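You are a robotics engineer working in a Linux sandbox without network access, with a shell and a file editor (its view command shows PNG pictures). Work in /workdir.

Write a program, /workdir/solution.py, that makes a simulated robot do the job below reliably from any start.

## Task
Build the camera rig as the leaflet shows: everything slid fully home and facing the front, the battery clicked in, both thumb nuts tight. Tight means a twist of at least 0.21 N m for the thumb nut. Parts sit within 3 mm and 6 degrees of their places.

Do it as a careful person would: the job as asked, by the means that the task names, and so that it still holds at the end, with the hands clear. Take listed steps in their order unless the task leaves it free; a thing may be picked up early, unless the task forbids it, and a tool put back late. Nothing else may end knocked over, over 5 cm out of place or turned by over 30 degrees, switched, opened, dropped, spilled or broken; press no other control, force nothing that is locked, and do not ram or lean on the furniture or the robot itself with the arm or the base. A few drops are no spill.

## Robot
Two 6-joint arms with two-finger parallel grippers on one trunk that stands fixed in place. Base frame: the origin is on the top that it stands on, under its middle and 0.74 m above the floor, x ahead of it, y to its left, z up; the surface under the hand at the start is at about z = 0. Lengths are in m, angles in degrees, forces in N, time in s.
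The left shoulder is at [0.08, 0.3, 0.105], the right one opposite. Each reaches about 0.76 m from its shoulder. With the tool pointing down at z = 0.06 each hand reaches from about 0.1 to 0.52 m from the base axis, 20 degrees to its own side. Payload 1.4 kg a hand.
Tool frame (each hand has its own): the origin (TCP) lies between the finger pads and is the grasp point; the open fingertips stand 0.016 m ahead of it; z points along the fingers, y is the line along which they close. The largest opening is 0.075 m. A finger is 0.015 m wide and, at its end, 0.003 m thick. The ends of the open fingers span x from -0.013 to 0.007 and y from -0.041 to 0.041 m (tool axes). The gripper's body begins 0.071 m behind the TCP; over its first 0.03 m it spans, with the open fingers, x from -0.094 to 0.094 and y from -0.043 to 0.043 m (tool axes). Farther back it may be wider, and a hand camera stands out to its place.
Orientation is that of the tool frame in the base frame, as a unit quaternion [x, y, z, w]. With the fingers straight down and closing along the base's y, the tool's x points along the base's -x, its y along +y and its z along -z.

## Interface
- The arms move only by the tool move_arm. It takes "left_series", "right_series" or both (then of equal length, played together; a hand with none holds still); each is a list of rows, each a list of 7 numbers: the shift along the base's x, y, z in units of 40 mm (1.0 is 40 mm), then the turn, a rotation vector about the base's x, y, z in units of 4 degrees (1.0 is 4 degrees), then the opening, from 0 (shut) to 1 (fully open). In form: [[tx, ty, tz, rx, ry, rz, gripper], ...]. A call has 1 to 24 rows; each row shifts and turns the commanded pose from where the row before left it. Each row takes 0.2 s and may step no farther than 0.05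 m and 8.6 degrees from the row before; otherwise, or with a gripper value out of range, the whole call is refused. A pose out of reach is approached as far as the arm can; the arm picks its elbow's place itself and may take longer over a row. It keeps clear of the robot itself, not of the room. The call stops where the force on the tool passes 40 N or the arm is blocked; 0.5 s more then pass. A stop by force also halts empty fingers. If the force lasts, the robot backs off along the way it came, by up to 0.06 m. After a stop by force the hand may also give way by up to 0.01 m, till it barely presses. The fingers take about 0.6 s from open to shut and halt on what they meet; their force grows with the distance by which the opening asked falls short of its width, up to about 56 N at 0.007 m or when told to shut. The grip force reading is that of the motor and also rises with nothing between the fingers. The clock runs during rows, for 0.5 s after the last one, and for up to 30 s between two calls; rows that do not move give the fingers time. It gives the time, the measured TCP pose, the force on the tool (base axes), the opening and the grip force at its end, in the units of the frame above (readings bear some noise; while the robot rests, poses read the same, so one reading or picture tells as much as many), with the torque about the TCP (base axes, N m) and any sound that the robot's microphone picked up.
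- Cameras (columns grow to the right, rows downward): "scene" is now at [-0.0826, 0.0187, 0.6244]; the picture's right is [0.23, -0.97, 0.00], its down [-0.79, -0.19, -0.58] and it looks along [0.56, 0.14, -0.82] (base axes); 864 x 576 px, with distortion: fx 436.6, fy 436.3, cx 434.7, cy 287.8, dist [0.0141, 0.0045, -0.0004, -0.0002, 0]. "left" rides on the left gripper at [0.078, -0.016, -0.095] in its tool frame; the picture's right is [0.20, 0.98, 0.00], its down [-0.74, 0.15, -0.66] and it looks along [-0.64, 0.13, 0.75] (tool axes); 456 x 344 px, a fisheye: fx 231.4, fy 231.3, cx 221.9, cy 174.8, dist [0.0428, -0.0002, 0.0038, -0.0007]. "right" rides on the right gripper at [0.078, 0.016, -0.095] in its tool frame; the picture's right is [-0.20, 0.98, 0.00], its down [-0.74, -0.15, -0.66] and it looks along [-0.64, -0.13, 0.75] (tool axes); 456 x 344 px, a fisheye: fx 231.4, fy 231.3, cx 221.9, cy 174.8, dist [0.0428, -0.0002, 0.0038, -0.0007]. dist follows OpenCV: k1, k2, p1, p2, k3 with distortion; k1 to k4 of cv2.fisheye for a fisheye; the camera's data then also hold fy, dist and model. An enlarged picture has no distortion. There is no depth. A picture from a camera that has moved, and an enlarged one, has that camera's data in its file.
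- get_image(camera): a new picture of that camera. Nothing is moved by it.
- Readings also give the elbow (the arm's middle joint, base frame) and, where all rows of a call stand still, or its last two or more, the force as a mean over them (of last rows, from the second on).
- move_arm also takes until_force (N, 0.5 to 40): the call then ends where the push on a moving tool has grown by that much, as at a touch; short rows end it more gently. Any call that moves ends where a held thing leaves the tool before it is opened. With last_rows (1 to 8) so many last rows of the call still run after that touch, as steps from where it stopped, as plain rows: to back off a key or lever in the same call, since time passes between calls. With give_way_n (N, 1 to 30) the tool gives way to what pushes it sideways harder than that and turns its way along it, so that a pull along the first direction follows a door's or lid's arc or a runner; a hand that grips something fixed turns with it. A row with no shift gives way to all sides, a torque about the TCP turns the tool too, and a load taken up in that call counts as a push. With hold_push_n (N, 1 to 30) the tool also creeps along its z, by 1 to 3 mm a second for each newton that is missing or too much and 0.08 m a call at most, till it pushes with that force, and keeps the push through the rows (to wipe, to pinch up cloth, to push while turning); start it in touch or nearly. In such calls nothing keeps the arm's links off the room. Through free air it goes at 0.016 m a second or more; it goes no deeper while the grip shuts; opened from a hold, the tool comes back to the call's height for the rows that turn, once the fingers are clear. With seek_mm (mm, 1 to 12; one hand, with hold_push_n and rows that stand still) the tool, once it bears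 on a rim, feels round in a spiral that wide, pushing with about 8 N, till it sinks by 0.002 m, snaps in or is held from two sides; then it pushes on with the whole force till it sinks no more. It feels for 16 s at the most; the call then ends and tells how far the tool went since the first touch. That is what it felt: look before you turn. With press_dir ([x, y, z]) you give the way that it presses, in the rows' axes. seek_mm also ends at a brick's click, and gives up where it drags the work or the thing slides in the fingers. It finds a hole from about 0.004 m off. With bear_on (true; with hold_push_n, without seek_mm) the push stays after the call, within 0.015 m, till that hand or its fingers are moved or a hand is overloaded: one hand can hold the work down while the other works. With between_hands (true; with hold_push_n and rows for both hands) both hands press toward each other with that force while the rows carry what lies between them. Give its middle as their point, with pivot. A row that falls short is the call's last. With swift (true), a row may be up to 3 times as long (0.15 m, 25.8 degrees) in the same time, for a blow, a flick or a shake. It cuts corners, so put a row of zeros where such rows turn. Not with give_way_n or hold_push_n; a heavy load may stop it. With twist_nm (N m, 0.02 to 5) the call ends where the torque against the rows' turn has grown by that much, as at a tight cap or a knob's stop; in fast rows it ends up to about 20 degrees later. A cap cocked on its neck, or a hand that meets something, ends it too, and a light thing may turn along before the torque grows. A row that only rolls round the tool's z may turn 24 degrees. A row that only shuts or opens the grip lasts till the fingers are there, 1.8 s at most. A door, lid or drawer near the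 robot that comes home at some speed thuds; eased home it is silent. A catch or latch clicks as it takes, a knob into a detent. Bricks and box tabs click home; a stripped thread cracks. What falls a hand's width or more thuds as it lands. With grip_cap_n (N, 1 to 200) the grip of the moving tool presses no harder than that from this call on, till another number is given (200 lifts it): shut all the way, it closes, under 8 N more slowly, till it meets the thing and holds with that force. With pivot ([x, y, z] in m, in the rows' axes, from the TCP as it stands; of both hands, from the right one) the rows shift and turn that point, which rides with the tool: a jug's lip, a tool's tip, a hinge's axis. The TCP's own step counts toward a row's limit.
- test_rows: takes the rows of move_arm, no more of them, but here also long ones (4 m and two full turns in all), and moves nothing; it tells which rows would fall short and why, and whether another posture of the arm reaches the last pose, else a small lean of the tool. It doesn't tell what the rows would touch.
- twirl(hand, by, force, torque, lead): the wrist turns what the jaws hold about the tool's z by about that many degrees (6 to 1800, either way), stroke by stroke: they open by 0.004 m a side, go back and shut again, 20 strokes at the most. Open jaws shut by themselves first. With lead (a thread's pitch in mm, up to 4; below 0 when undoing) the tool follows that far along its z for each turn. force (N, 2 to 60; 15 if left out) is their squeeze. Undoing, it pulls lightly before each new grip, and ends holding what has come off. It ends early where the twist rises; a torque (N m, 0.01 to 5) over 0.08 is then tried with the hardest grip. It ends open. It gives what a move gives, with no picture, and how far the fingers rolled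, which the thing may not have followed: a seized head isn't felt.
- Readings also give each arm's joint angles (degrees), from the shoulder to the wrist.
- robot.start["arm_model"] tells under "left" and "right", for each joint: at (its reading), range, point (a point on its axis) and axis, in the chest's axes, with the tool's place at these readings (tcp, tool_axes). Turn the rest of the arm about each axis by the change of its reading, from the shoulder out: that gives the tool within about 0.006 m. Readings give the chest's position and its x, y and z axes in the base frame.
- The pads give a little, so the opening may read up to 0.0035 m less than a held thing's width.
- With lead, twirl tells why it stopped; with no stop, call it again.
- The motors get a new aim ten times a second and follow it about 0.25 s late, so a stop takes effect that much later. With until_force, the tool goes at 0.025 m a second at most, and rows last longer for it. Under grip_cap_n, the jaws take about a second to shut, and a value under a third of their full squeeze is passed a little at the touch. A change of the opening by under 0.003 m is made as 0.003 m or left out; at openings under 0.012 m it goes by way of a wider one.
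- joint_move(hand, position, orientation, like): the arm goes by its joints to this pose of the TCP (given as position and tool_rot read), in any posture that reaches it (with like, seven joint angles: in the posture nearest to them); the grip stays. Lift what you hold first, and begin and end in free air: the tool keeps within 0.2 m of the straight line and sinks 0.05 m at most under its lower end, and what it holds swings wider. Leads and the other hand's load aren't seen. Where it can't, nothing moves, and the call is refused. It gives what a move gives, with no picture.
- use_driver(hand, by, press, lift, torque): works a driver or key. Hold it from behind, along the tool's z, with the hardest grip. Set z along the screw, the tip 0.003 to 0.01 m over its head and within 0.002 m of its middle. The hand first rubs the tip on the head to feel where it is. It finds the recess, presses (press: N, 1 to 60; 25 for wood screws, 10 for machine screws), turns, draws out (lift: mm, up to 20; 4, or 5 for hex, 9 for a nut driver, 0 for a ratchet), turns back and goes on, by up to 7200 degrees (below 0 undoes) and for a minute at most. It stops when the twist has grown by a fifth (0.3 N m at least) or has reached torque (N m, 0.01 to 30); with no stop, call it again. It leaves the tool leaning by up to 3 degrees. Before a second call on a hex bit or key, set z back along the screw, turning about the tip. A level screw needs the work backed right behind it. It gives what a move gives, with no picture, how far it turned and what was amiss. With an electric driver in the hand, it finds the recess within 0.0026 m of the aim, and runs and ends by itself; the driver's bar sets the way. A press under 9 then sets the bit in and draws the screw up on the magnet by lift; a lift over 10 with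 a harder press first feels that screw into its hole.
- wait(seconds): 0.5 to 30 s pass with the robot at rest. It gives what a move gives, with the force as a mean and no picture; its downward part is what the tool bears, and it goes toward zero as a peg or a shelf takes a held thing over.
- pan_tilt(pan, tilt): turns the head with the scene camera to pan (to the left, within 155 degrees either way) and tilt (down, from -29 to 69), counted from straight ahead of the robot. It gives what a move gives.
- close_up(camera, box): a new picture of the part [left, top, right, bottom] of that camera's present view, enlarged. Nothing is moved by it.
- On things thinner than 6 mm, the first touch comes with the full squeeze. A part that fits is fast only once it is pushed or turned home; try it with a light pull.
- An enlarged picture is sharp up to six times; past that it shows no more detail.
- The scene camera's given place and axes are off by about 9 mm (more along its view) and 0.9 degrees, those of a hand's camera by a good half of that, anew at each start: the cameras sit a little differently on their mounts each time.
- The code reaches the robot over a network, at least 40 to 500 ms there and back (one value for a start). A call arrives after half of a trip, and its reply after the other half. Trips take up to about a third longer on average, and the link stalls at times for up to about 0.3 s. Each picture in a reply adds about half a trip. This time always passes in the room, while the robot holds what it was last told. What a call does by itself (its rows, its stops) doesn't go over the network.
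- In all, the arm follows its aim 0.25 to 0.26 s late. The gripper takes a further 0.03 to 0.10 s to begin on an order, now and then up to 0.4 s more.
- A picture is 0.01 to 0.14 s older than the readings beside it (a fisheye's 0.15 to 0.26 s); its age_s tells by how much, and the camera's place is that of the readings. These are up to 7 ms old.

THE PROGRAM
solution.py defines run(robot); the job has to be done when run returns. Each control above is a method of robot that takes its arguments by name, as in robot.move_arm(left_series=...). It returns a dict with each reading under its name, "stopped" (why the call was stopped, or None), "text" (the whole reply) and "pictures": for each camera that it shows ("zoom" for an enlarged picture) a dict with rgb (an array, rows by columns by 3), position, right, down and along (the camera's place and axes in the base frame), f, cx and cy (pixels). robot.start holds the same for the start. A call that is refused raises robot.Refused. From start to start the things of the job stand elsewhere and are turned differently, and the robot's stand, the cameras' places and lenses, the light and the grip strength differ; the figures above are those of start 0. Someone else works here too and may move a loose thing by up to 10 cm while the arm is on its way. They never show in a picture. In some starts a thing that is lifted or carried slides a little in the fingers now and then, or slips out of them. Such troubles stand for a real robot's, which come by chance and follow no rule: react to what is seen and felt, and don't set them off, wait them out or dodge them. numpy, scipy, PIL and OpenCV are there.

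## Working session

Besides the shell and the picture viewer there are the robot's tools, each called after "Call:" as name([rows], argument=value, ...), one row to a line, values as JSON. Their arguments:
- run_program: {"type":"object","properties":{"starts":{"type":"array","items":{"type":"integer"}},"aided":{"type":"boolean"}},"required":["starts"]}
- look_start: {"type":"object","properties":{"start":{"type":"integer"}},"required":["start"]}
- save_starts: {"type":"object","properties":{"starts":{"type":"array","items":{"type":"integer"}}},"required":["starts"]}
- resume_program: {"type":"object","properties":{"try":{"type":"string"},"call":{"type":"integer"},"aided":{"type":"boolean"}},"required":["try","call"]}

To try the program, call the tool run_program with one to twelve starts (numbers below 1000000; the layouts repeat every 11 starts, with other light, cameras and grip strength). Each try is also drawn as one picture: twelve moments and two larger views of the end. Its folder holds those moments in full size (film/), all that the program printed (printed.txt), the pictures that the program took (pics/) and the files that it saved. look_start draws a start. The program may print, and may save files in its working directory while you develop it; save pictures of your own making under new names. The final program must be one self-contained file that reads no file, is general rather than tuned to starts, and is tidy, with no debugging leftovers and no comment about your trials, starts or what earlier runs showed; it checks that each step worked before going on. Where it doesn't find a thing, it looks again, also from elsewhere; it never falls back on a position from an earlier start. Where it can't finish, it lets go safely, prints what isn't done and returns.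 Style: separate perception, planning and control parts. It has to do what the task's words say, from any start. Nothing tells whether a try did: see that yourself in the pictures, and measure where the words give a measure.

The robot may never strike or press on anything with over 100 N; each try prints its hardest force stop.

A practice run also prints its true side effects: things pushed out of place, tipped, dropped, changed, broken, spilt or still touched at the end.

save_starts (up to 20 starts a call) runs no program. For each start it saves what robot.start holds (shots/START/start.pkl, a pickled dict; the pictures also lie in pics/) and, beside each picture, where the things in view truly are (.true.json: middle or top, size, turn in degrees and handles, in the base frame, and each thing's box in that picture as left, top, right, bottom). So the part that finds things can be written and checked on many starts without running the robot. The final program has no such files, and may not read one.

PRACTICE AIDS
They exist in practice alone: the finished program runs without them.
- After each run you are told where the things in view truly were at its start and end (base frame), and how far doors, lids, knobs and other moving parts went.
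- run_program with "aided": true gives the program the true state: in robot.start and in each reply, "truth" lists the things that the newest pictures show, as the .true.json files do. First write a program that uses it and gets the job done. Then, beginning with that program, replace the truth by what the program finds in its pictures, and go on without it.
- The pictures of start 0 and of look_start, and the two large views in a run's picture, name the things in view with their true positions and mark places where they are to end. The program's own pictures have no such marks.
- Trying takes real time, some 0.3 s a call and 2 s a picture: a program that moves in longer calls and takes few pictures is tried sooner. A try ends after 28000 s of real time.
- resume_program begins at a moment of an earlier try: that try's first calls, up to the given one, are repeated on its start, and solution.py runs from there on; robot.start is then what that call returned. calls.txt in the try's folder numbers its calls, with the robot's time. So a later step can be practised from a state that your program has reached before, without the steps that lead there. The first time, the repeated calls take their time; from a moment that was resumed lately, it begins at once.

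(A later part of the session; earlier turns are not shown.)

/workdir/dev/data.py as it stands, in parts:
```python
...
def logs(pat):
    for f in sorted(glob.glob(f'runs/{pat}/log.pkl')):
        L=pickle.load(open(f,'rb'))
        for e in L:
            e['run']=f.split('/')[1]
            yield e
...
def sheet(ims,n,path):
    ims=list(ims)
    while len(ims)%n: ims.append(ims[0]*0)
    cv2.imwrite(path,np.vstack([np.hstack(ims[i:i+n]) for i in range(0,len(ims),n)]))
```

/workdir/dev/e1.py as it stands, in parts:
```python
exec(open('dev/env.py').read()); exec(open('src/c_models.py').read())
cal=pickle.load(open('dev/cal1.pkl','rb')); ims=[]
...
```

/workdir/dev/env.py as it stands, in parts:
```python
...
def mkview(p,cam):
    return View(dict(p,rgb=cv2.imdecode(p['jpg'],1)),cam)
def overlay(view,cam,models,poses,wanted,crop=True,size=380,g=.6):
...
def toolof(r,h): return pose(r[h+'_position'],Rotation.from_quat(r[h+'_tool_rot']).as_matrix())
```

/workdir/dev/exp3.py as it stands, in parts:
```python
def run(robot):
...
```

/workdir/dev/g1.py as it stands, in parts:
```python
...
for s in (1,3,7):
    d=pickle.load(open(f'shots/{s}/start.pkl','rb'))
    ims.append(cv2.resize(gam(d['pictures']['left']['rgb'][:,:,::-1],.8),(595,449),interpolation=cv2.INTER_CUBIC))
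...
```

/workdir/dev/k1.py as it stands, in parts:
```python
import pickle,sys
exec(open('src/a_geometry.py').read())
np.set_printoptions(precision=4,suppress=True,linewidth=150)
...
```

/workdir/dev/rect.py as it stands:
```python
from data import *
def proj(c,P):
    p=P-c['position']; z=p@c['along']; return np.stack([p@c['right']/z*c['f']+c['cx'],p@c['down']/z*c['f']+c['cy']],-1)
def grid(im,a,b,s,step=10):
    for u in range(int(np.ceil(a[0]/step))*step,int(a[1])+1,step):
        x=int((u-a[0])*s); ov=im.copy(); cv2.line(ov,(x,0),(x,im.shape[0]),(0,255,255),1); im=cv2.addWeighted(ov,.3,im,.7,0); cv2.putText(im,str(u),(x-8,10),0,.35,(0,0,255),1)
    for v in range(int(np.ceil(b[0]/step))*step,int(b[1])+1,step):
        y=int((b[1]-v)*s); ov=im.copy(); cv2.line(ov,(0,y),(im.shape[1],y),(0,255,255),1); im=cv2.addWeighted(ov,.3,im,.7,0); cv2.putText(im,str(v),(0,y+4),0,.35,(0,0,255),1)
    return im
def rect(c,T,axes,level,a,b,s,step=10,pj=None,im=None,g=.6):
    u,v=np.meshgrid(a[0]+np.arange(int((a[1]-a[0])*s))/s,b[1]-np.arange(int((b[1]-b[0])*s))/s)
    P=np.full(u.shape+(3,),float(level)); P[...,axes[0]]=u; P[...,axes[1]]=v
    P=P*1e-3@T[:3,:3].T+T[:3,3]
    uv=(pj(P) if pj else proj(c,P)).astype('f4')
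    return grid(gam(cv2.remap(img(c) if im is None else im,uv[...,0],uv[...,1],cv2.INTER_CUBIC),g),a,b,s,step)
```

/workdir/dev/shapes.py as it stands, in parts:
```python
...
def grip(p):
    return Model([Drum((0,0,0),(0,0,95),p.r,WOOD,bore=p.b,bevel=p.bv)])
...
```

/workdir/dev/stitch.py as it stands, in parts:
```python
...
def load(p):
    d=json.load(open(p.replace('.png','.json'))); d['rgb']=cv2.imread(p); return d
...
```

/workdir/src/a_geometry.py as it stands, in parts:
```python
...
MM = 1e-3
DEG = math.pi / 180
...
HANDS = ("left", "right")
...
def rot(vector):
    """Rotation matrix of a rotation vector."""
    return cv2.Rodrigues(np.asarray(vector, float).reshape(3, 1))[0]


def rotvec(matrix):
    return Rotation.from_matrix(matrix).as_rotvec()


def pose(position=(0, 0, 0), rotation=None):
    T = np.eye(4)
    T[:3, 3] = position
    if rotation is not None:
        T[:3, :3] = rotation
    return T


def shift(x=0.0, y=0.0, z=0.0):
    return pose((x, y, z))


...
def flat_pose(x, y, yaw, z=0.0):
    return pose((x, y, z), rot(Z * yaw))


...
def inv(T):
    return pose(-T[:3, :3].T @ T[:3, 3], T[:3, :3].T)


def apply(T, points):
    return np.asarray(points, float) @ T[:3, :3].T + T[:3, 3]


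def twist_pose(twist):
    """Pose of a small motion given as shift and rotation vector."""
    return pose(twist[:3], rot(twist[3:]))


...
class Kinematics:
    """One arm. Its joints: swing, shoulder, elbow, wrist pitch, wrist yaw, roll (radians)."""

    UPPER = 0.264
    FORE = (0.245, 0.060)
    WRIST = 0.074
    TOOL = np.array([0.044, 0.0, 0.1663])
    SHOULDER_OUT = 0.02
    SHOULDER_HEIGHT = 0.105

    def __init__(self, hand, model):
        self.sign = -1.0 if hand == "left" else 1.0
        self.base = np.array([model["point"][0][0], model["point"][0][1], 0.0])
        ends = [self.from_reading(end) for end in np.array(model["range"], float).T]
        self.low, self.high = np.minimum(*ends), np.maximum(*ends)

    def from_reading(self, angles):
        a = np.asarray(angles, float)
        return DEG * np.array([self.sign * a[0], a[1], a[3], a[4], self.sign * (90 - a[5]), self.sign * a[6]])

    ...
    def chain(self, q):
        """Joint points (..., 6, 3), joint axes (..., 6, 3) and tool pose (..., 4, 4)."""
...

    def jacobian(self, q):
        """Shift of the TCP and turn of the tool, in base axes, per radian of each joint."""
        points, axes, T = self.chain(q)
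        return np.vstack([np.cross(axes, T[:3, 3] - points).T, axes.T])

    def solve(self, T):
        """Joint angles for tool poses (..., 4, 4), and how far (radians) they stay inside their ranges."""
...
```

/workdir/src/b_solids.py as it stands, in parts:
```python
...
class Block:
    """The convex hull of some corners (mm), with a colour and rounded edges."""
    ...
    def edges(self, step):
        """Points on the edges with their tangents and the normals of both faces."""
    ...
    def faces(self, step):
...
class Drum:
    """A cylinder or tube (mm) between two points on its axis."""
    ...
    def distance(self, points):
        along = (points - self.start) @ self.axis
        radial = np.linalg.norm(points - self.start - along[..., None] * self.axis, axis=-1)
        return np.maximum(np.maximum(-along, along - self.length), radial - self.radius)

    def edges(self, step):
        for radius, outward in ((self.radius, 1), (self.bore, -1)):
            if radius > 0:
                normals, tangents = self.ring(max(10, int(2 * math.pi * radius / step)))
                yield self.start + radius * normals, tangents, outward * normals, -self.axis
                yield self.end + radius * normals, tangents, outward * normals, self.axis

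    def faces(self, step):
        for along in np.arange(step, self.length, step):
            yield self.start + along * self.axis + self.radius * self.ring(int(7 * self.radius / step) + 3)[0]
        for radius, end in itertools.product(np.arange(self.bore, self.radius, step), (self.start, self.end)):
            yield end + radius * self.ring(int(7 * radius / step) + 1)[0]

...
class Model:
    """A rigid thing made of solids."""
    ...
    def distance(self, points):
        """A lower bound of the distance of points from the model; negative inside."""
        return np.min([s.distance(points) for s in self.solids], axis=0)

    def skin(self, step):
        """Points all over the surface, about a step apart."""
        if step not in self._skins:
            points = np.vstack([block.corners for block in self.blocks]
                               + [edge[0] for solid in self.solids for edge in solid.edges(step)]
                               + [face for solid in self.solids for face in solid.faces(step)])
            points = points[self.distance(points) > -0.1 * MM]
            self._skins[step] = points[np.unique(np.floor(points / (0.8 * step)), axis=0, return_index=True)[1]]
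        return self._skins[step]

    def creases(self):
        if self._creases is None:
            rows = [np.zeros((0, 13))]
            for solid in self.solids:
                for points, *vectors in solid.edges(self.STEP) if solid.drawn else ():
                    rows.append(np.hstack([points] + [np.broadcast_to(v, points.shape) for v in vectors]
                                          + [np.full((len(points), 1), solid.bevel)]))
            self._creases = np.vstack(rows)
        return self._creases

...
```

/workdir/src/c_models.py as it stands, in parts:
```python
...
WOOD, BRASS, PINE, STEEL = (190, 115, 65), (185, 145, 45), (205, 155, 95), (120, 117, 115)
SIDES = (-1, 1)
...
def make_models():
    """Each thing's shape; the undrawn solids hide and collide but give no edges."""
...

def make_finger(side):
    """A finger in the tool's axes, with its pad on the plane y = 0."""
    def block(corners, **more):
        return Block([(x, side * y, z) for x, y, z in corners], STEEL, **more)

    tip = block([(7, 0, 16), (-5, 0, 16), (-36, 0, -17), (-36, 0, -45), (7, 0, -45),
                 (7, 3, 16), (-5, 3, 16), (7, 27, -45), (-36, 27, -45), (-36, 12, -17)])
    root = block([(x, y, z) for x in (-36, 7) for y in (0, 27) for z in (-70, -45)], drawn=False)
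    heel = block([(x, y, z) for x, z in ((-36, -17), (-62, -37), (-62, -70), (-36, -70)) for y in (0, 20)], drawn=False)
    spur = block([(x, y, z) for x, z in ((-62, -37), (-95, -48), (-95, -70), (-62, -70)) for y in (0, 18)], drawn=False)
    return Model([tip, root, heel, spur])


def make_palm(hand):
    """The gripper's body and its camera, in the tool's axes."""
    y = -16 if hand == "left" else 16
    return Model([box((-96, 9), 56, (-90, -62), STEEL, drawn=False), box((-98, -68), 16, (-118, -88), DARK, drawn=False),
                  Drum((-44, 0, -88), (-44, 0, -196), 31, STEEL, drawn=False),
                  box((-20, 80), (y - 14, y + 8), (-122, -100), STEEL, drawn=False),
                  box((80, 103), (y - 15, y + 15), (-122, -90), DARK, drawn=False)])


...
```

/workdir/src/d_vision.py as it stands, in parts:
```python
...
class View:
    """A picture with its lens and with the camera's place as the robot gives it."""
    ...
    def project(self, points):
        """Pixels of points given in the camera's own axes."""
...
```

View /workdir/out/a.png

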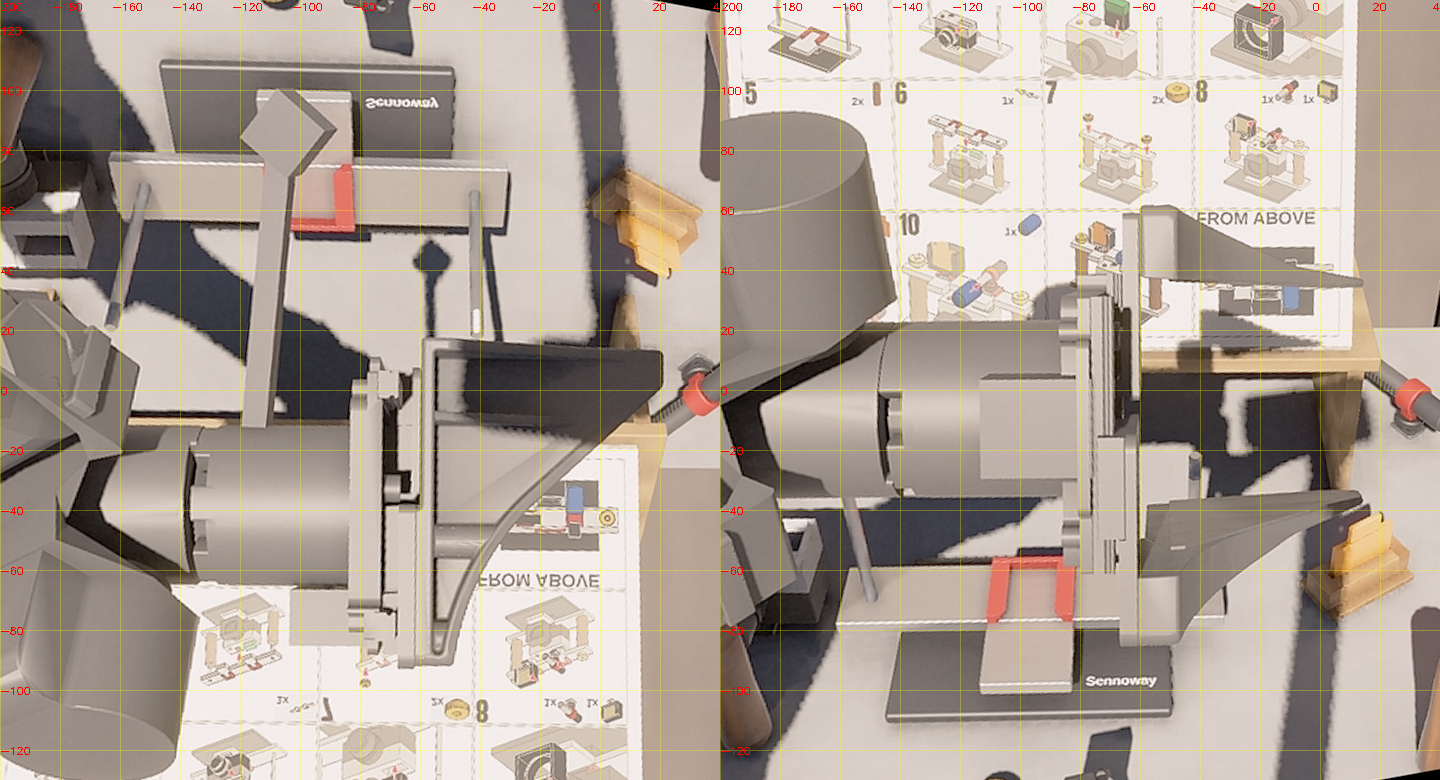

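```bash
cd /workdir; cat > dev/v3.py <<'E'
exec(open('dev/env.py').read())
L=list(logs('007_start12'))
def mk(side):
    def block(corners, **more): return Block([(x, side * y, z) for x, y, z in corners], STEEL, **more)
    tip = block([(7, 0, 16), (-5, 0, 16), (-37, 0, -18), (7, 0, -18), (7, 3, 16), (-5, 3, 16), (7, 10, -18), (-37, 10, -18)])
    mid = block([(x,y,z) for x,z,t in ((7,-18,10),(-37,-18,10),(7,-45,24),(-64,-45,20)) for y in (0,t)])
    root = block([(x, y, z) for x in (-96, 7) for y in (0, 24) for z in (-70, -50)], drawn=False)
    return Model([tip,mid,root])
F=[mk(s) for s in SIDES]; ims=[]
for h in HANDS:
    E=[e for e in L if e['tag'][0]=='ownz' and e['tag'][1]==h]
    x=np.zeros(6)
    views=[mkview(e['pic']['zoom'],h) for e in E]
    far=[shift(i,0,5) for i in range(len(E))]
    mounts=[inv(toolof(e['read'],h))@v.given for e,v in zip(E,views)]
    print(mounts[0][:3,3]*1e3)
    poses=[far[i]@shift(y=s*e['read'][h+'_gripper_width']/2) for i,e in enumerate(E) for s in SIDES]
    f=Fit(views,F*len(E),range(len(poses)),lambda x:([a@m@twist_pose(x) for a,m in zip(far,mounts)],poses),np.diag([.004,.004,.006,.008,.008,.008])**2).run(searches=3)
    print(h,f.x[:3]*1e3,f.x[3:]/DEG,np.array(list(f.support.values())))
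    for i in (0,1,2,3) :
        ims.append(overlay(views[i],mounts[i]@twist_pose(f.x),F,[inv(far[i])@p for p in poses[2*i:2*i+2]],[0,1],crop=False,size=400,g=1))
sheet(ims,4,'out/a.png')
E
python3 dev/v3.py
```

```text
[ 78.19 -15.38 -95.61]
left [-2.3   4.57  7.04] [ 2.22 -0.91 -0.59] [0.34 0.26 0.25 0.   0.   0.19 0.37 0.24 0.26 0.25 0.25 0.14]
[ 75.81  16.66 -92.6 ]
right [ -3.23   4.8  -13.01] [ 1.3  -1.73 -1.15] [0.44 0.28 0.34 0.   0.   0.26 0.35 0.24 0.26 0.33 0.13 0.18]
```

View /workdir/out/a.png

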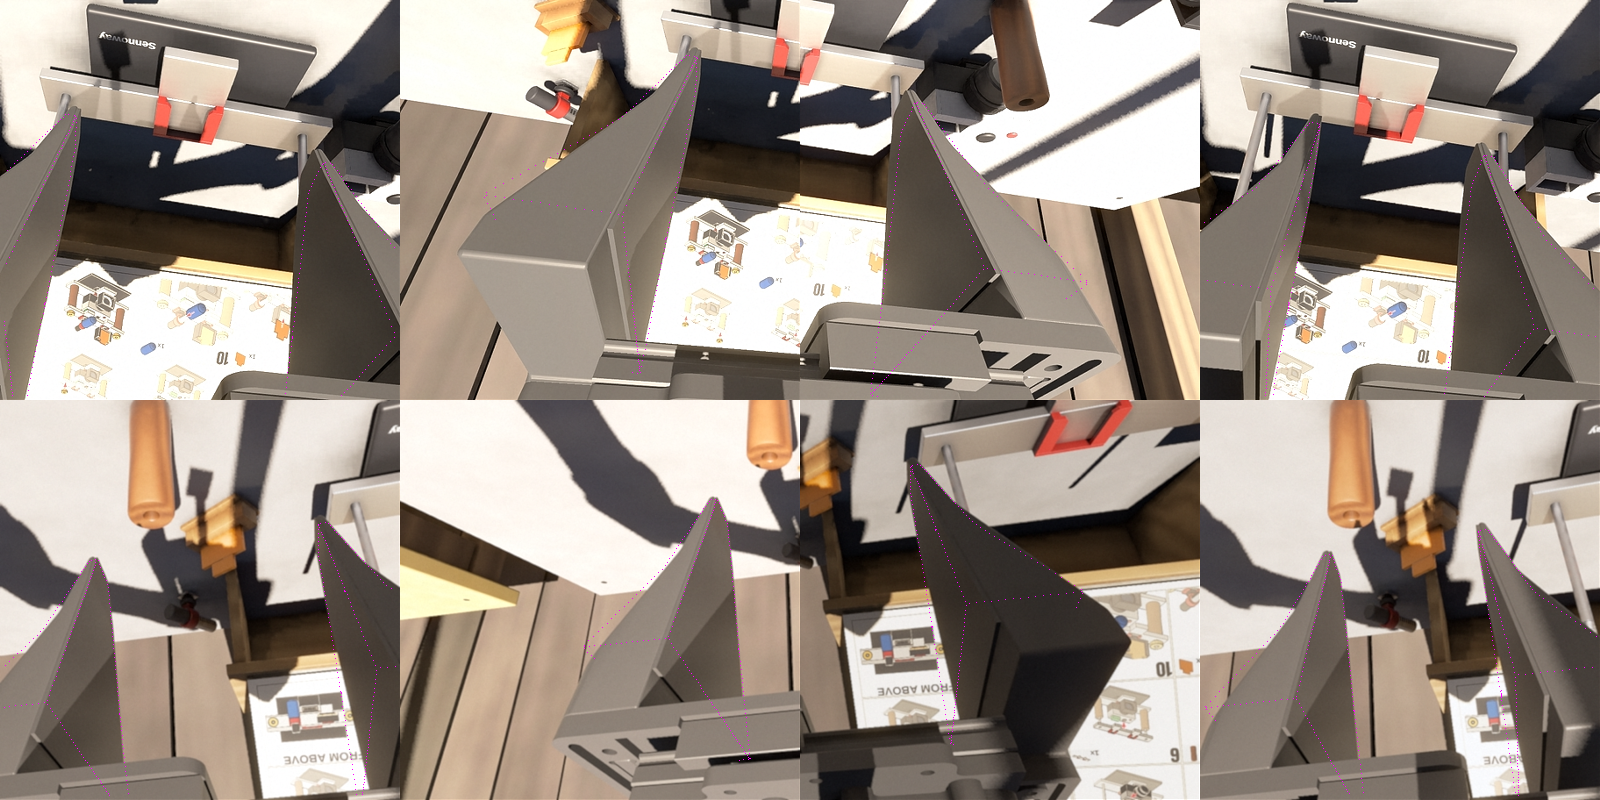

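```bash
cd /workdir; python3 - <<'E'
s=open('src/c_models.py').read()
a=s.index('def make_finger(side):')
s=s[:a]+'''def make_finger(side):
    """A finger in the tool's axes, with its pad on the plane y = 0."""
    sections = ((16, -5, 3), (-2, -21, 6), (-18, -37, 10.5), (-38, -55, 19), (-47, -70, 24), (-52, -96, 24), (-70, -96, 24))
    return Model([Block([(x, side * y, z) for z, back, thick in pair for x in (7, back) for y in (0, thick)], STEEL, drawn=False)
                  for pair in zip(sections, sections[1:])])


def make_palm(hand):
    """The gripper's body and its camera, in the tool's axes."""
    y = -17 if hand == "left" else 17
    return Model([box((-96, 7), 43, (-91, -62), STEEL, drawn=False), box((-96, -70), 16, (-116, -88), STEEL, drawn=False),
                  Drum((-44, 0, -88), (-44, 0, -196), 30, STEEL, drawn=False),
                  Drum((-20, y / 2, -120), (80, y, -108), 7, STEEL, drawn=False),
                  Drum((85, y - 15, -106), (85, y + 15, -106), 17, STEEL, drawn=False)])


MODELS = make_models()
FINGERS = [make_finger(side) for side in SIDES]
PALMS = {hand: make_palm(hand) for hand in HANDS}
POLE = Model([Drum((0, 0, 0), (0, 0, 45), 52, STEEL, drawn=False), Drum((0, 0, 0), (0, 0, 560), 28, STEEL, drawn=False)])
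'''
open('src/c_models.py','w').write(s)
E
cat > dev/v4.py <<'E'
exec(open('dev/env.py').read())
L=list(logs('007_start12')); cal=pickle.load(open('dev/cal1.pkl','rb'))['006_start12']
S=pickle.load(open('shots/1/start.pkl','rb'))
im=cv2.imread('shots/1/pics/000_scene.png'); v=View(S['pictures']['scene'],'scene')
def draw(im,v,cam,read):
    for h in HANDS:
        K=Kinematics(h,S['arm_model'][h]); p,a,T=K.chain(K.from_reading(read[h+'_joint angles']))
        for x in v.project(apply(inv(cam),p)): cv2.circle(im,tuple(int(c) for c in x),4,(0,255,0),-1)
        for x in v.project(apply(inv(cam)@T,PALMS[h].skin(.014))): cv2.circle(im,tuple(int(c) for c in x),1,(255,0,255),-1)
    return im
im=draw(im,v,v.given@twist_pose(cal),S)
e=[e for e in L if e['tag']==('side','left',-90,.09)][0]; v=mkview(e['pic']['zoom'],'scene')
im2=draw(img(e['pic']['zoom']),v,v.given@twist_pose(cal),e['read'])
cv2.imwrite('out/a.png',np.hstack([im,im2]))
E
python3 dev/v4.py
```

```text
(no output)
```

View /workdir/out/a.png

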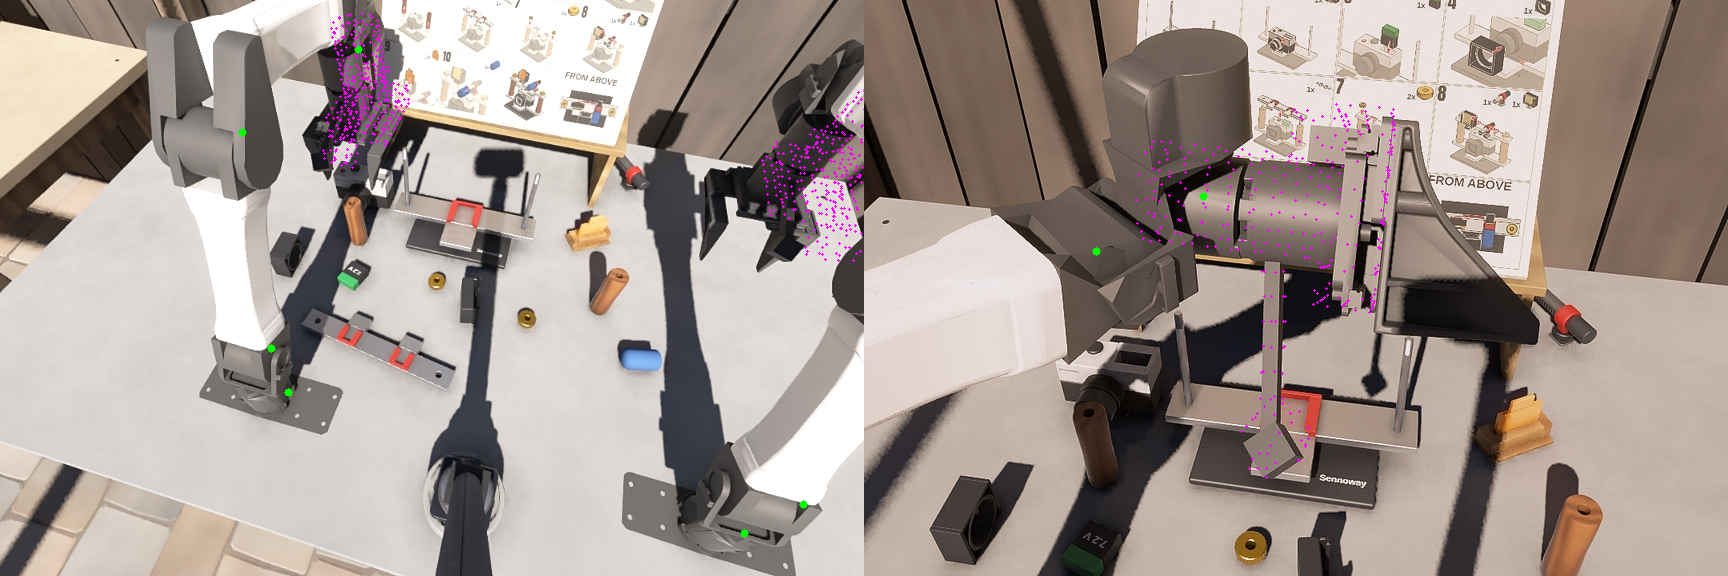

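```bash
cd /workdir; python3 - <<'E'
s=open('src/b_solids.py').read()
a=s.index('    def skin(self, step):'); b=s.index('    def creases(self):')
s=s[:a]+'''    def skin(self, step):
        """Points all over the surface, about a step apart, in compact groups of 16."""
        if step not in self._skins:
            points = np.vstack([block.corners for block in self.blocks]
                               + [edge[0] for solid in self.solids for edge in solid.edges(step)]
                               + [face for solid in self.solids for face in solid.faces(step)])
            points = points[self.distance(points) > -0.1 * MM]
            todo, groups = [points[np.unique(np.floor(points / (0.8 * step)), axis=0, return_index=True)[1]]], []
            while todo:
                group = todo.pop()
                if len(group) <= 16:
                    groups.append(np.resize(group, (16, 3)))
                else:
                    order = np.argsort(group[:, np.ptp(group, axis=0).argmax()])
                    todo += np.split(group[order], [16 * ((len(group) + 15) // 32)])
            self._skins[step] = np.array(groups)
        return self._skins[step]

'''+s[b:]
s=s.replace('''        return np.min([s.distance(points) for s in self.solids], axis=0)
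''','''        found = [drum.distance(points) for drum in self.drums]
        if self.blocks:
            heights = self.planes[..., :3] @ points.T.astype(np.float32) + self.planes[..., 3:]
            found.append(heights.max(0).min(0))
        return np.maximum(np.min(found, axis=0), self.box_distance(points))

    def box_distance(self, points):
        outside = np.abs(points - self.centre) - (self.high - self.low) / 2
        return np.linalg.norm(np.maximum(outside, 0), axis=-1) + np.minimum(outside.max(-1), 0)
''')
s=s.replace('''        return np.maximum(np.maximum(-along, along - self.length), radial - self.radius)
''','''        beyond, aside = np.maximum(-along, along - self.length), radial - self.radius
        return np.where((beyond > 0) & (aside > 0), np.hypot(beyond, aside), np.maximum(beyond, aside))
''')
open('src/b_solids.py','w').write(s)
s=open('src/a_geometry.py').read()
s=s.replace('''    def jacobian(self, q):''','''    def limbs(self, q):
        """The links as rods: their ends (..., 6, 2, 3). LIMB_RADII holds their radii."""
        points, axes, _ = self.chain(q)
        base, shoulder, elbow, wrist, centre = np.moveaxis(points[..., :5, :], -2, 0)
        length, rise = self.FORE
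        across = (rise * (wrist - elbow) + length * np.cross(wrist - elbow, axes[..., 2, :])) / (length ** 2 + rise ** 2)
        crank, housing = elbow + rise * across, centre + 0.06 * axes[..., 4, :]
        ends = (base, shoulder), (shoulder, elbow), (elbow, crank), (crank, wrist), (wrist, housing), (housing, centre)
        return np.stack([np.stack(pair, -2) for pair in ends], -3)

    def jacobian(self, q):''')
s=s.replace('''    SHOULDER_HEIGHT = 0.105
''','''    SHOULDER_HEIGHT = 0.105
    LIMB_RADII = np.array([0.05, 0.045, 0.05, 0.04, 0.04, 0.036])
''')
open('src/a_geometry.py','w').write(s)
E
cat > src/g_paths.py <<'E'


# =====================================================================================
# Planning: free space and paths
# =====================================================================================

LEVERS = np.array([0.5, 0.5, 0.42, 0.27, 0.2, 0.14])
FAR = 0.05


def stride(a, b):
    """About how far the hand travels between two postures."""
    return np.linalg.norm((b - a) * LEVERS, axis=-1)


def between(a, b, step):
    return a + np.linspace(0, 1, int(stride(a, b) / step) + 2)[:, None] * (b - a)


class Space:
    """Tells how far an arm, with a given opening and load, stays from everything else."""

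    def __init__(self, arm, obstacles, wall, opening, load=None):
        self.arm, self.wall = arm, wall
        self.obstacles = [(model, inv(T)) for model, T in obstacles]
        parts = [(finger.skin(7 * MM) + side * opening / 2 * Y, 0.0) for side, finger in zip(SIDES, FINGERS)]
        parts.append((PALMS[arm.hand].skin(14 * MM), 4 * MM))
        if load is not None:
            parts.append((apply(load[1], load[0].skin(7 * MM)), 0.0))
        self.points = np.vstack([points for points, _ in parts])
        self.pads = np.concatenate([np.full(len(points), pad) for points, pad in parts])
        self.centres = (self.points.min(1) + self.points.max(1)) / 2
        self.radii = np.linalg.norm(self.points - self.centres[:, None], axis=2).max(1) + self.pads
        counts = (0, 6, 2, 6, 2, 2)
        self.bead_limb = np.repeat(np.arange(6), counts)
        self.bead_share = np.concatenate([(np.arange(n) + 1) / n for n in counts if n])[:, None]
        self.bead_radii = Kinematics.LIMB_RADII[self.bead_limb] + 5 * MM

    def clearance(self, q, far=FAR, tools=None):
        """The smallest gap in each posture (n, 6), or `far` where it is wider."""
        tools = self.arm.true_tool(q) if tools is None else tools
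        turns, origins = tools[:, :3, :3].transpose(0, 2, 1), tools[:, None, :3, 3]
        limbs = self.arm.kinematics.limbs(q)
        beads = limbs[:, self.bead_limb, 0] * (1 - self.bead_share) + limbs[:, self.bead_limb, 1] * self.bead_share
        centres = self.centres @ turns + origins
        gaps = np.full(len(q), far)

        def narrow(distance, with_arm=True):
            if with_arm:
                np.minimum(gaps, (distance(beads, far + 0.06) - self.bead_radii).min(1), out=gaps)
            rough = distance(centres, far + self.radii) - self.radii
            postures, groups = np.nonzero(rough < gaps[:, None])
            if len(postures):
                points = self.points[groups] @ turns[postures] + origins[postures]
                np.minimum.at(gaps, postures, distance(points, far).min(1) - self.pads[groups])

        def distance_from(model, back):
            def distance(points, within):
                local = apply(back, points)
                found = model.box_distance(local)
                near = found < within
                if near.any():
                    found[near] = model.distance(local[near])
                return found
            return distance

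        narrow(lambda points, _: points[..., 2])
        if self.wall is not None:
            narrow(lambda points, _: points @ self.wall[:3] + self.wall[3])
        everything = np.concatenate([beads, centres], 1).reshape(-1, 3)
        low, high = everything.min(0), everything.max(0)
        for model, back in self.obstacles:
            middle = apply(inv(back), model.centre)
            if np.linalg.norm(middle - np.clip(middle, low, high)) < model.radius + far + 0.06:
                narrow(distance_from(model, back))
        for limb in (0, 1):
            start, along = limbs[:, None, limb, 0], limbs[:, None, limb, 1] - limbs[:, None, limb, 0]
            share = np.clip(((centres - start) * along).sum(2) / (along * along).sum(2), 0, 1)[..., None]
            own = np.linalg.norm(centres - start - share * along, axis=2) - Kinematics.LIMB_RADII[limb]
            np.minimum(gaps, (own - 0.7 * self.radii).min(1), out=gaps)
        return gaps


class Router:
    """Finds a way through free space between two postures."""

    def __init__(self, space, start, goal, wanted=0.025):
        self.space, self.kinematics, self.wanted = space, space.arm.kinematics, wanted
        self.ends = np.array([start, goal])
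        self.end_gaps = space.clearance(self.ends)
        self.random = np.random.default_rng(1)

    def needed(self, q):
        """The gap asked for, which shrinks toward the two ends to what they have."""
        eased = np.minimum(self.end_gaps, 0.7 * self.end_gaps) - MM + 0.1 * stride(q[:, None], self.ends)
        return np.minimum(self.wanted, eased.min(1))

    def free(self, a, b):
        for step in (0.08, 0.012):
            q = between(a, b, step)
            if (self.space.clearance(q, self.wanted + MM) < self.needed(q)).any():
                return False
        return True

    def stops(self, count, scatter):
        """Free postures: above and behind both ends, and all round the straight way."""
        tools = self.kinematics.tool(self.ends)[self.random.integers(0, 2, count)]
        up, back = self.random.uniform(0, 0.15, (2, count, 1))
        tools[:, :3, 3] += up * Z - back * tools[:, :3, 2]
        raised = self.kinematics.solve(tools)[0]
        along = self.ends[0] + self.random.uniform(-0.1, 1.1, (count, 1)) * (self.ends[1] - self.ends[0])
        along += scatter * self.random.uniform(0, 1, (count, 1)) * (self.random.normal(size=(count, 6)) - [0, 0.8, 0, 0, 0, 0])
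        q = np.clip(np.vstack([raised, along]), self.kinematics.low + 3 * DEG, self.kinematics.high - 3 * DEG)
        q = q[self.space.clearance(q, self.wanted + MM) > self.needed(q)]
        return q[np.argsort(stride(q[:, None], self.ends).sum(1) * self.random.uniform(1, 1.3, len(q)))]

    def find(self):
        if self.free(*self.ends):
            return list(self.ends)
        trees = [[self.ends[0]]], [[self.ends[1]]]
        for scatter in (0.4, 0.7, 1.0, 1.4):
            for stop in self.stops(25, scatter):
                joined = []
                for tree in trees:
                    nearest = sorted(tree[1:], key=lambda way: stride(way[-1], stop))[:2]
                    way = next((way for way in tree[:1] + nearest if self.free(way[-1], stop)), None)
                    if way:
                        tree.append(way + [stop])
                        joined.append(way)
                if len(joined) == 2:
                    return self.shorten(joined[0] + [stop] + joined[1][::-1])
        return None

    def shorten(self, way):
        for i in range(len(way) - 2, 0, -1):
            if self.free(way[i - 1], way[i + 1]):
                del way[i]
        return way
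E
cat > dev/mini2.py <<'E'
import pickle,time,json
np.set_printoptions(precision=2,suppress=True,linewidth=170)
class MArm:
    def __init__(s,h,start): s.hand=h; s.kinematics=Kinematics(h,start['arm_model'][h])
    def true_tool(s,q): return s.kinematics.tool(q)
class Mini:
    def __init__(s,robot,things):
        s.robot=robot; s.r=robot.start; s.A={h:MArm(h,s.r) for h in HANDS}; s.K={h:a.kinematics for h,a in s.A.items()}
        s.cmd={h:s.K[h].solve(s.tool(h))[0] for h in HANDS}; s.grip={h:1.0 for h in HANDS}; s.log=[]; s.moves=[]
        s.things=things; s.obs=[(POLE,np.eye(4))]
        for t in things:
            n={'leaflet':'easel'}.get(t['name'].split()[-1],t['name'].split()[-1]); T=flat_pose(*t['centre'][:2],t['yaw']*DEG)
            s.obs.append((MODELS[n],T))
            if n=='easel': s.wall=np.r_[-T[:3,1],T[:3,1]@T[:3,3]+.2]
    def tool(s,h): return pose(s.r[h+'_position'],Rotation.from_quat(s.r[h+'_tool_rot']).as_matrix())
    def q(s,h): return s.K[h].from_reading(s.r[h+'_joint angles'])
    def space(s,h):
        o='left' if h=='right' else 'right'; q=s.q(o); T=s.tool(o)
        other=[(Model([Drum(a/MM,b/MM,r/MM,WHITE) for (a,b),r in zip(s.K[o].limbs(q),Kinematics.LIMB_RADII)]),np.eye(4)),(PALMS[o],T)]+[(f,T@shift(y=sd*.037)) for sd,f in zip(SIDES,FINGERS)]
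        return Space(s.A[h],s.obs+other,s.wall,.075*s.grip[h])
    def play(s,h,qs,**kw):
        Ts=s.K[h].tool(np.vstack([s.cmd[h],qs]))
        rows=[np.r_[(b[:3,3]-a[:3,3])/.04,rotvec(b[:3,:3]@a[:3,:3].T)/DEG/4,s.grip[h]].tolist() for a,b in zip(Ts,Ts[1:])]
        for i in range(0,len(rows),24):
            s.r=s.robot.move_arm(**{h+'_series':rows[i:i+24]},**kw)
            if s.r['stopped']:
                print('STOP',s.r['stopped']); s.cmd[h]=s.K[h].solve(s.tool(h))[0]; return False
        s.cmd[h]=qs[-1].copy()
        s.moves.append(dict(hand=h,cmd=np.array(qs),q=s.K[h].solve(s.tool(h))[0],qr=s.q(h),F=s.r[h+'_contact_force'],M=s.r[h+'_ft_torque'],t=s.r['clock']))
        return True
    def line(s,h,way,step=.02):
        return s.play(h,np.vstack([between(a,b,step)[1:] for a,b in zip(way,way[1:])]))
    def go(s,h,q1):
        way=Router(s.space(h),s.cmd[h],q1).find()
        if way is None: print('no way',h,q1/DEG); return False
        return s.line(h,way)
    def park(s,h):
        for sw in (125,110,95,140):
            q=np.array([-s.K[h].sign*sw,-25,100,75,0,0])*DEG
            if s.space(h).clearance(q[None])[0]>.03: return s.go(h,q)
    def note(s,r,tag):
        s.log.append(dict(tag=tag,truth=r.get('truth'),cmd=dict(s.cmd),read={k:v for k,v in s.r.items() if k not in('pictures','truth','text','arm_model')},pic={k:({a:b for a,b in v.items()}) for k,v in r['pictures'].items()}))
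        for v in s.log[-1]['pic'].values(): v['jpg']=cv2.imencode('.png',v.pop('rgb'))[1]
    def save(s): pickle.dump(s.log,open('log.pkl','wb')); pickle.dump(s.moves,open('moves.pkl','wb'))
E
python3 - <<'E'
import json,glob,pickle
out={}
for s in range(11):
    seen={}
    for f in glob.glob(f'/workdir/shots/{s}/**/*.true.json',recursive=True):
        for t in json.load(open(f))['things']: seen[(t['name'],tuple(t['centre']))]={k:t[k] for k in('name','centre','yaw','tilt')}
    out[s]=list(seen.values())
out[5]+= [dict(name='rig leaflet',centre=[.66,.3,.273],yaw=-90,tilt=0)]
json.dump(out,open('/workdir/dev/layouts.json','w'))
E
grep -h "leaflet" runs/004_start5/*.txt runs/006_start16/*.txt | head -3 | cut -c1-300
python3 - <<'E'
import pickle
for r in ('006_start16','006_start19'):
    L=pickle.load(open(f'/workdir/runs/{r}/log.pkl','rb')); seen={}
    for e in L:
        for t in e['truth'] or []: seen[(t['name'],tuple(t['centre']))]=t
    print(r,[(k,t['yaw']) for k,t in seen.items()])
E
```

```text
006_start16 [(('rig stand', (0.425, 0.3, 0.082)), -90.0), (('compact camera', (0.453, 0.545, 0.035)), -3.0), (('lens hood', (0.278, 0.607, 0.025)), -20.0), (('wooden grip', (0.416, 0.763, 0.048)), 52.0), (('wooden grip', (0.181, 0.18, 0.048)), 27.0), (('top bar', (0.202, 0.373, 0.009)), -82.0), (('camera light', (0.465, 0.039, 0.03)), 14.0), (('colour filter', (0.382, 0.075, 0.034)), -85.0), (('shotgun microphone', (0.317, 0.048, 0.024)), 13.0), (('foam windshield', (0.483, -0.107, 0.015)), 158.0), (('camera battery', (0.356, 0.533, 0.008)), 6.0), (('thumb nut', (0.411, 0.463, 0.008)), -126.0), (('thumb nut', (0.292, 0.268, 0.008)), 46.0)]
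006_start19 [(('rig stand', (0.446, -0.181, 0.082)), -40.0), (('compact camera', (0.28, -0.008, 0.035)), -20.0), (('lens hood', (0.126, 0.071, 0.025)), -43.0), (('wooden grip', (0.107, -0.121, 0.048)), 58.0), (('wooden grip', (0.609, -0.248, 0.048)), -140.0), (('top bar', (0.233, -0.294, 0.009)), -51.0), (('camera light', (0.717, -0.523, 0.03)), 125.0), (('shotgun microphone', (0.642, -0.46, 0.024)), -108.0), (('camera battery', (0.229, -0.11, 0.008)), -20.0), (('thumb nut', (0.324, -0.251, 0.008)), -9.0), (('thumb nut', (0.423, -0.349, 0.008)), -30.0), (('colour filter', (0.602, -0.354, 0.034)), -58.0), (('foam windshield', (0.359, -0.436, 0.015)), 124.0)]
```

```bash
cd /workdir; python3 - <<'E'
import json
L=json.load(open('dev/layouts.json'))
L['5'].append(dict(name='wooden grip',centre=[.416,.763,.048],yaw=52,tilt=0))
L['5'].append(dict(name='filter holder',centre=[.382,.075,.011],yaw=-85,tilt=0)) if not any('holder' in t['name'] for t in L['5']) else 0
L['8'].append(dict(name='filter holder',centre=[.602,-.354,.011],yaw=-58,tilt=0))
print({k:len(v) for k,v in L.items()})
json.dump(L,open('dev/layouts.json','w'))
E
cat > dev/exp4.py <<'E'
def run(robot):
    st=[t for t in robot.start['truth'] if 'stand' in t['name']][0]['centre']
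    things=min(LAYOUTS.values(),key=lambda L:np.linalg.norm(np.subtract([t for t in L if 'stand' in t['name']][0]['centre'],st)))
    m=Mini(robot,things); rng=np.random.default_rng(int(abs(robot.start['left_position'][0])*1e5))
    m.note(robot.start,'start')
    main='right' if st[1]<-.1 else 'left'; other='left' if main=='right' else 'right'
    for h,n in ((other,14),(main,44)):
        m.park(main if h==other else other); K=m.K[h]; sp=m.space(h); Q=[]
        while len(Q)<n:
            t=things[rng.integers(len(things))]; onrig=rng.random()<.45 and h==main
            c=np.array(st if onrig else t['centre']); P=np.r_[c[:2]+rng.normal(size=2)*.06,rng.uniform(.1,.28) if onrig else rng.uniform(.05,.16)]
            az=math.atan2(*(P-K.base)[1::-1])+rng.normal()*.4; tilt=rng.uniform(-10,75)*DEG
            T=pose(P,rot(Z*az)@rot(Y*(math.pi-tilt))@rot(Z*rng.normal()*(1. if tilt<.5 else .4))); q,room=K.solve(T)
            if room>4*DEG and sp.clearance(q[None])[0]>.03 and 'leaf' not in t['name'] and np.linalg.norm(P[:2]-st[:2])<.36: Q.append(q)
        first=True
        while Q:
            i=int(np.argmin([stride(m.cmd[h],q) for q in Q])); q=Q.pop(i)
            t0=time.process_time()
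            if not m.go(h,q): continue
            m.r=robot.wait(seconds=.5)
            m.note(robot.get_image(camera=h),('cal',h))
            if len(Q)%7==3:
                for k in range(2):
                    d=rng.normal(size=6)*DEG*1.2; m.play(h,np.array([q+d,q+d,q+d])); m.note(robot.get_image(camera=h),('cal',h))
            if first or len(Q)==5:
                first=False
                for g in (1,.55,.1):
                    m.grip[h]=g; m.r=robot.move_arm(**{h+'_series':[[0]*6+[g]]*3})
                    m.note(robot.close_up(camera=h,box=[108,105,338,275]),('ownz',h,g))
                m.grip[h]=1
        print(h,'done',m.r['clock'])
    m.save()
E
(cat src/a_geometry.py src/b_solids.py src/c_models.py src/g_paths.py dev/mini2.py dev/exp4.py; echo "LAYOUTS=$(cat dev/layouts.json)") > solution.py
cat > dev/t2.py <<'E'
exec(open('dev/env.py').read()); exec(open('dev/mini2.py').read())
L=json.load(open('dev/layouts.json'))
for s in range(11):
    class R: start=pickle.load(open(f'shots/{s}/start.pkl','rb'))
    m=Mini(R,L[str(s)]); out=[]
    for h in HANDS:
        t0=time.time(); sp=m.space(h); t1=time.time()
        for sw in (125,110,95,140):
            q=np.array([-m.K[h].sign*sw,-25,100,75,0,0])*DEG
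            if sp.clearance(q[None])[0]>.03: break
        r=Router(sp,m.cmd[h],q); w=r.find()
        out.append((sw,r.end_gaps*1e3,w and len(w),round(t1-t0,2),round(time.time()-t1,2)))
    print(s,out)
E
python3 dev/t2.py
```

```text
{'0': 15, '1': 15, '2': 15, '3': 15, '4': 15, '5': 15, '6': 15, '7': 15, '8': 15, '9': 15, '10': 15}
0 [(125, array([30.22, 50.  ]), 2, 0.01, 0.01), (125, array([-3.07, 50.  ]), 3, 0.0, 0.02)]
1 [(125, array([18.6, 50. ]), 2, 0.0, 0.01), (125, array([50., 50.]), 2, 0.0, 0.01)]
2 [(125, array([50., 50.]), 2, 0.0, 0.01), (125, array([46.52, 50.  ]), 3, 0.0, 0.07)]
3 [(125, array([50., 50.]), 2, 0.0, 0.01), (125, array([14.95, 50.  ]), 2, 0.0, 0.01)]
4 [(125, array([50., 50.]), 2, 0.0, 0.01), (125, array([ 2.77, 50.  ]), 3, 0.0, 0.08)]
5 [(125, array([50., 50.]), 2, 0.0, 0.01), (125, array([50., 50.]), 2, 0.0, 0.01)]
6 [(125, array([ 9.48, 50.  ]), 2, 0.0, 0.01), (125, array([ 3.52, 50.  ]), 4, 0.0, 0.31)]
7 [(125, array([50., 50.]), 2, 0.0, 0.01), (125, array([18.95, 50.  ]), 2, 0.0, 0.01)]
8 [(125, array([ 3.06, 50.  ]), 4, 0.0, 0.06), (125, array([50., 50.]), 2, 0.0, 0.01)]
9 [(125, array([50., 50.]), 2, 0.0, 0.01), (125, array([14.87, 50.  ]), 2, 0.0, 0.01)]
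10 [(125, array([50., 50.]), 2, 0.0, 0.01), (125, array([14.77, 50.  ]), 2, 0.0, 0.01)]
```

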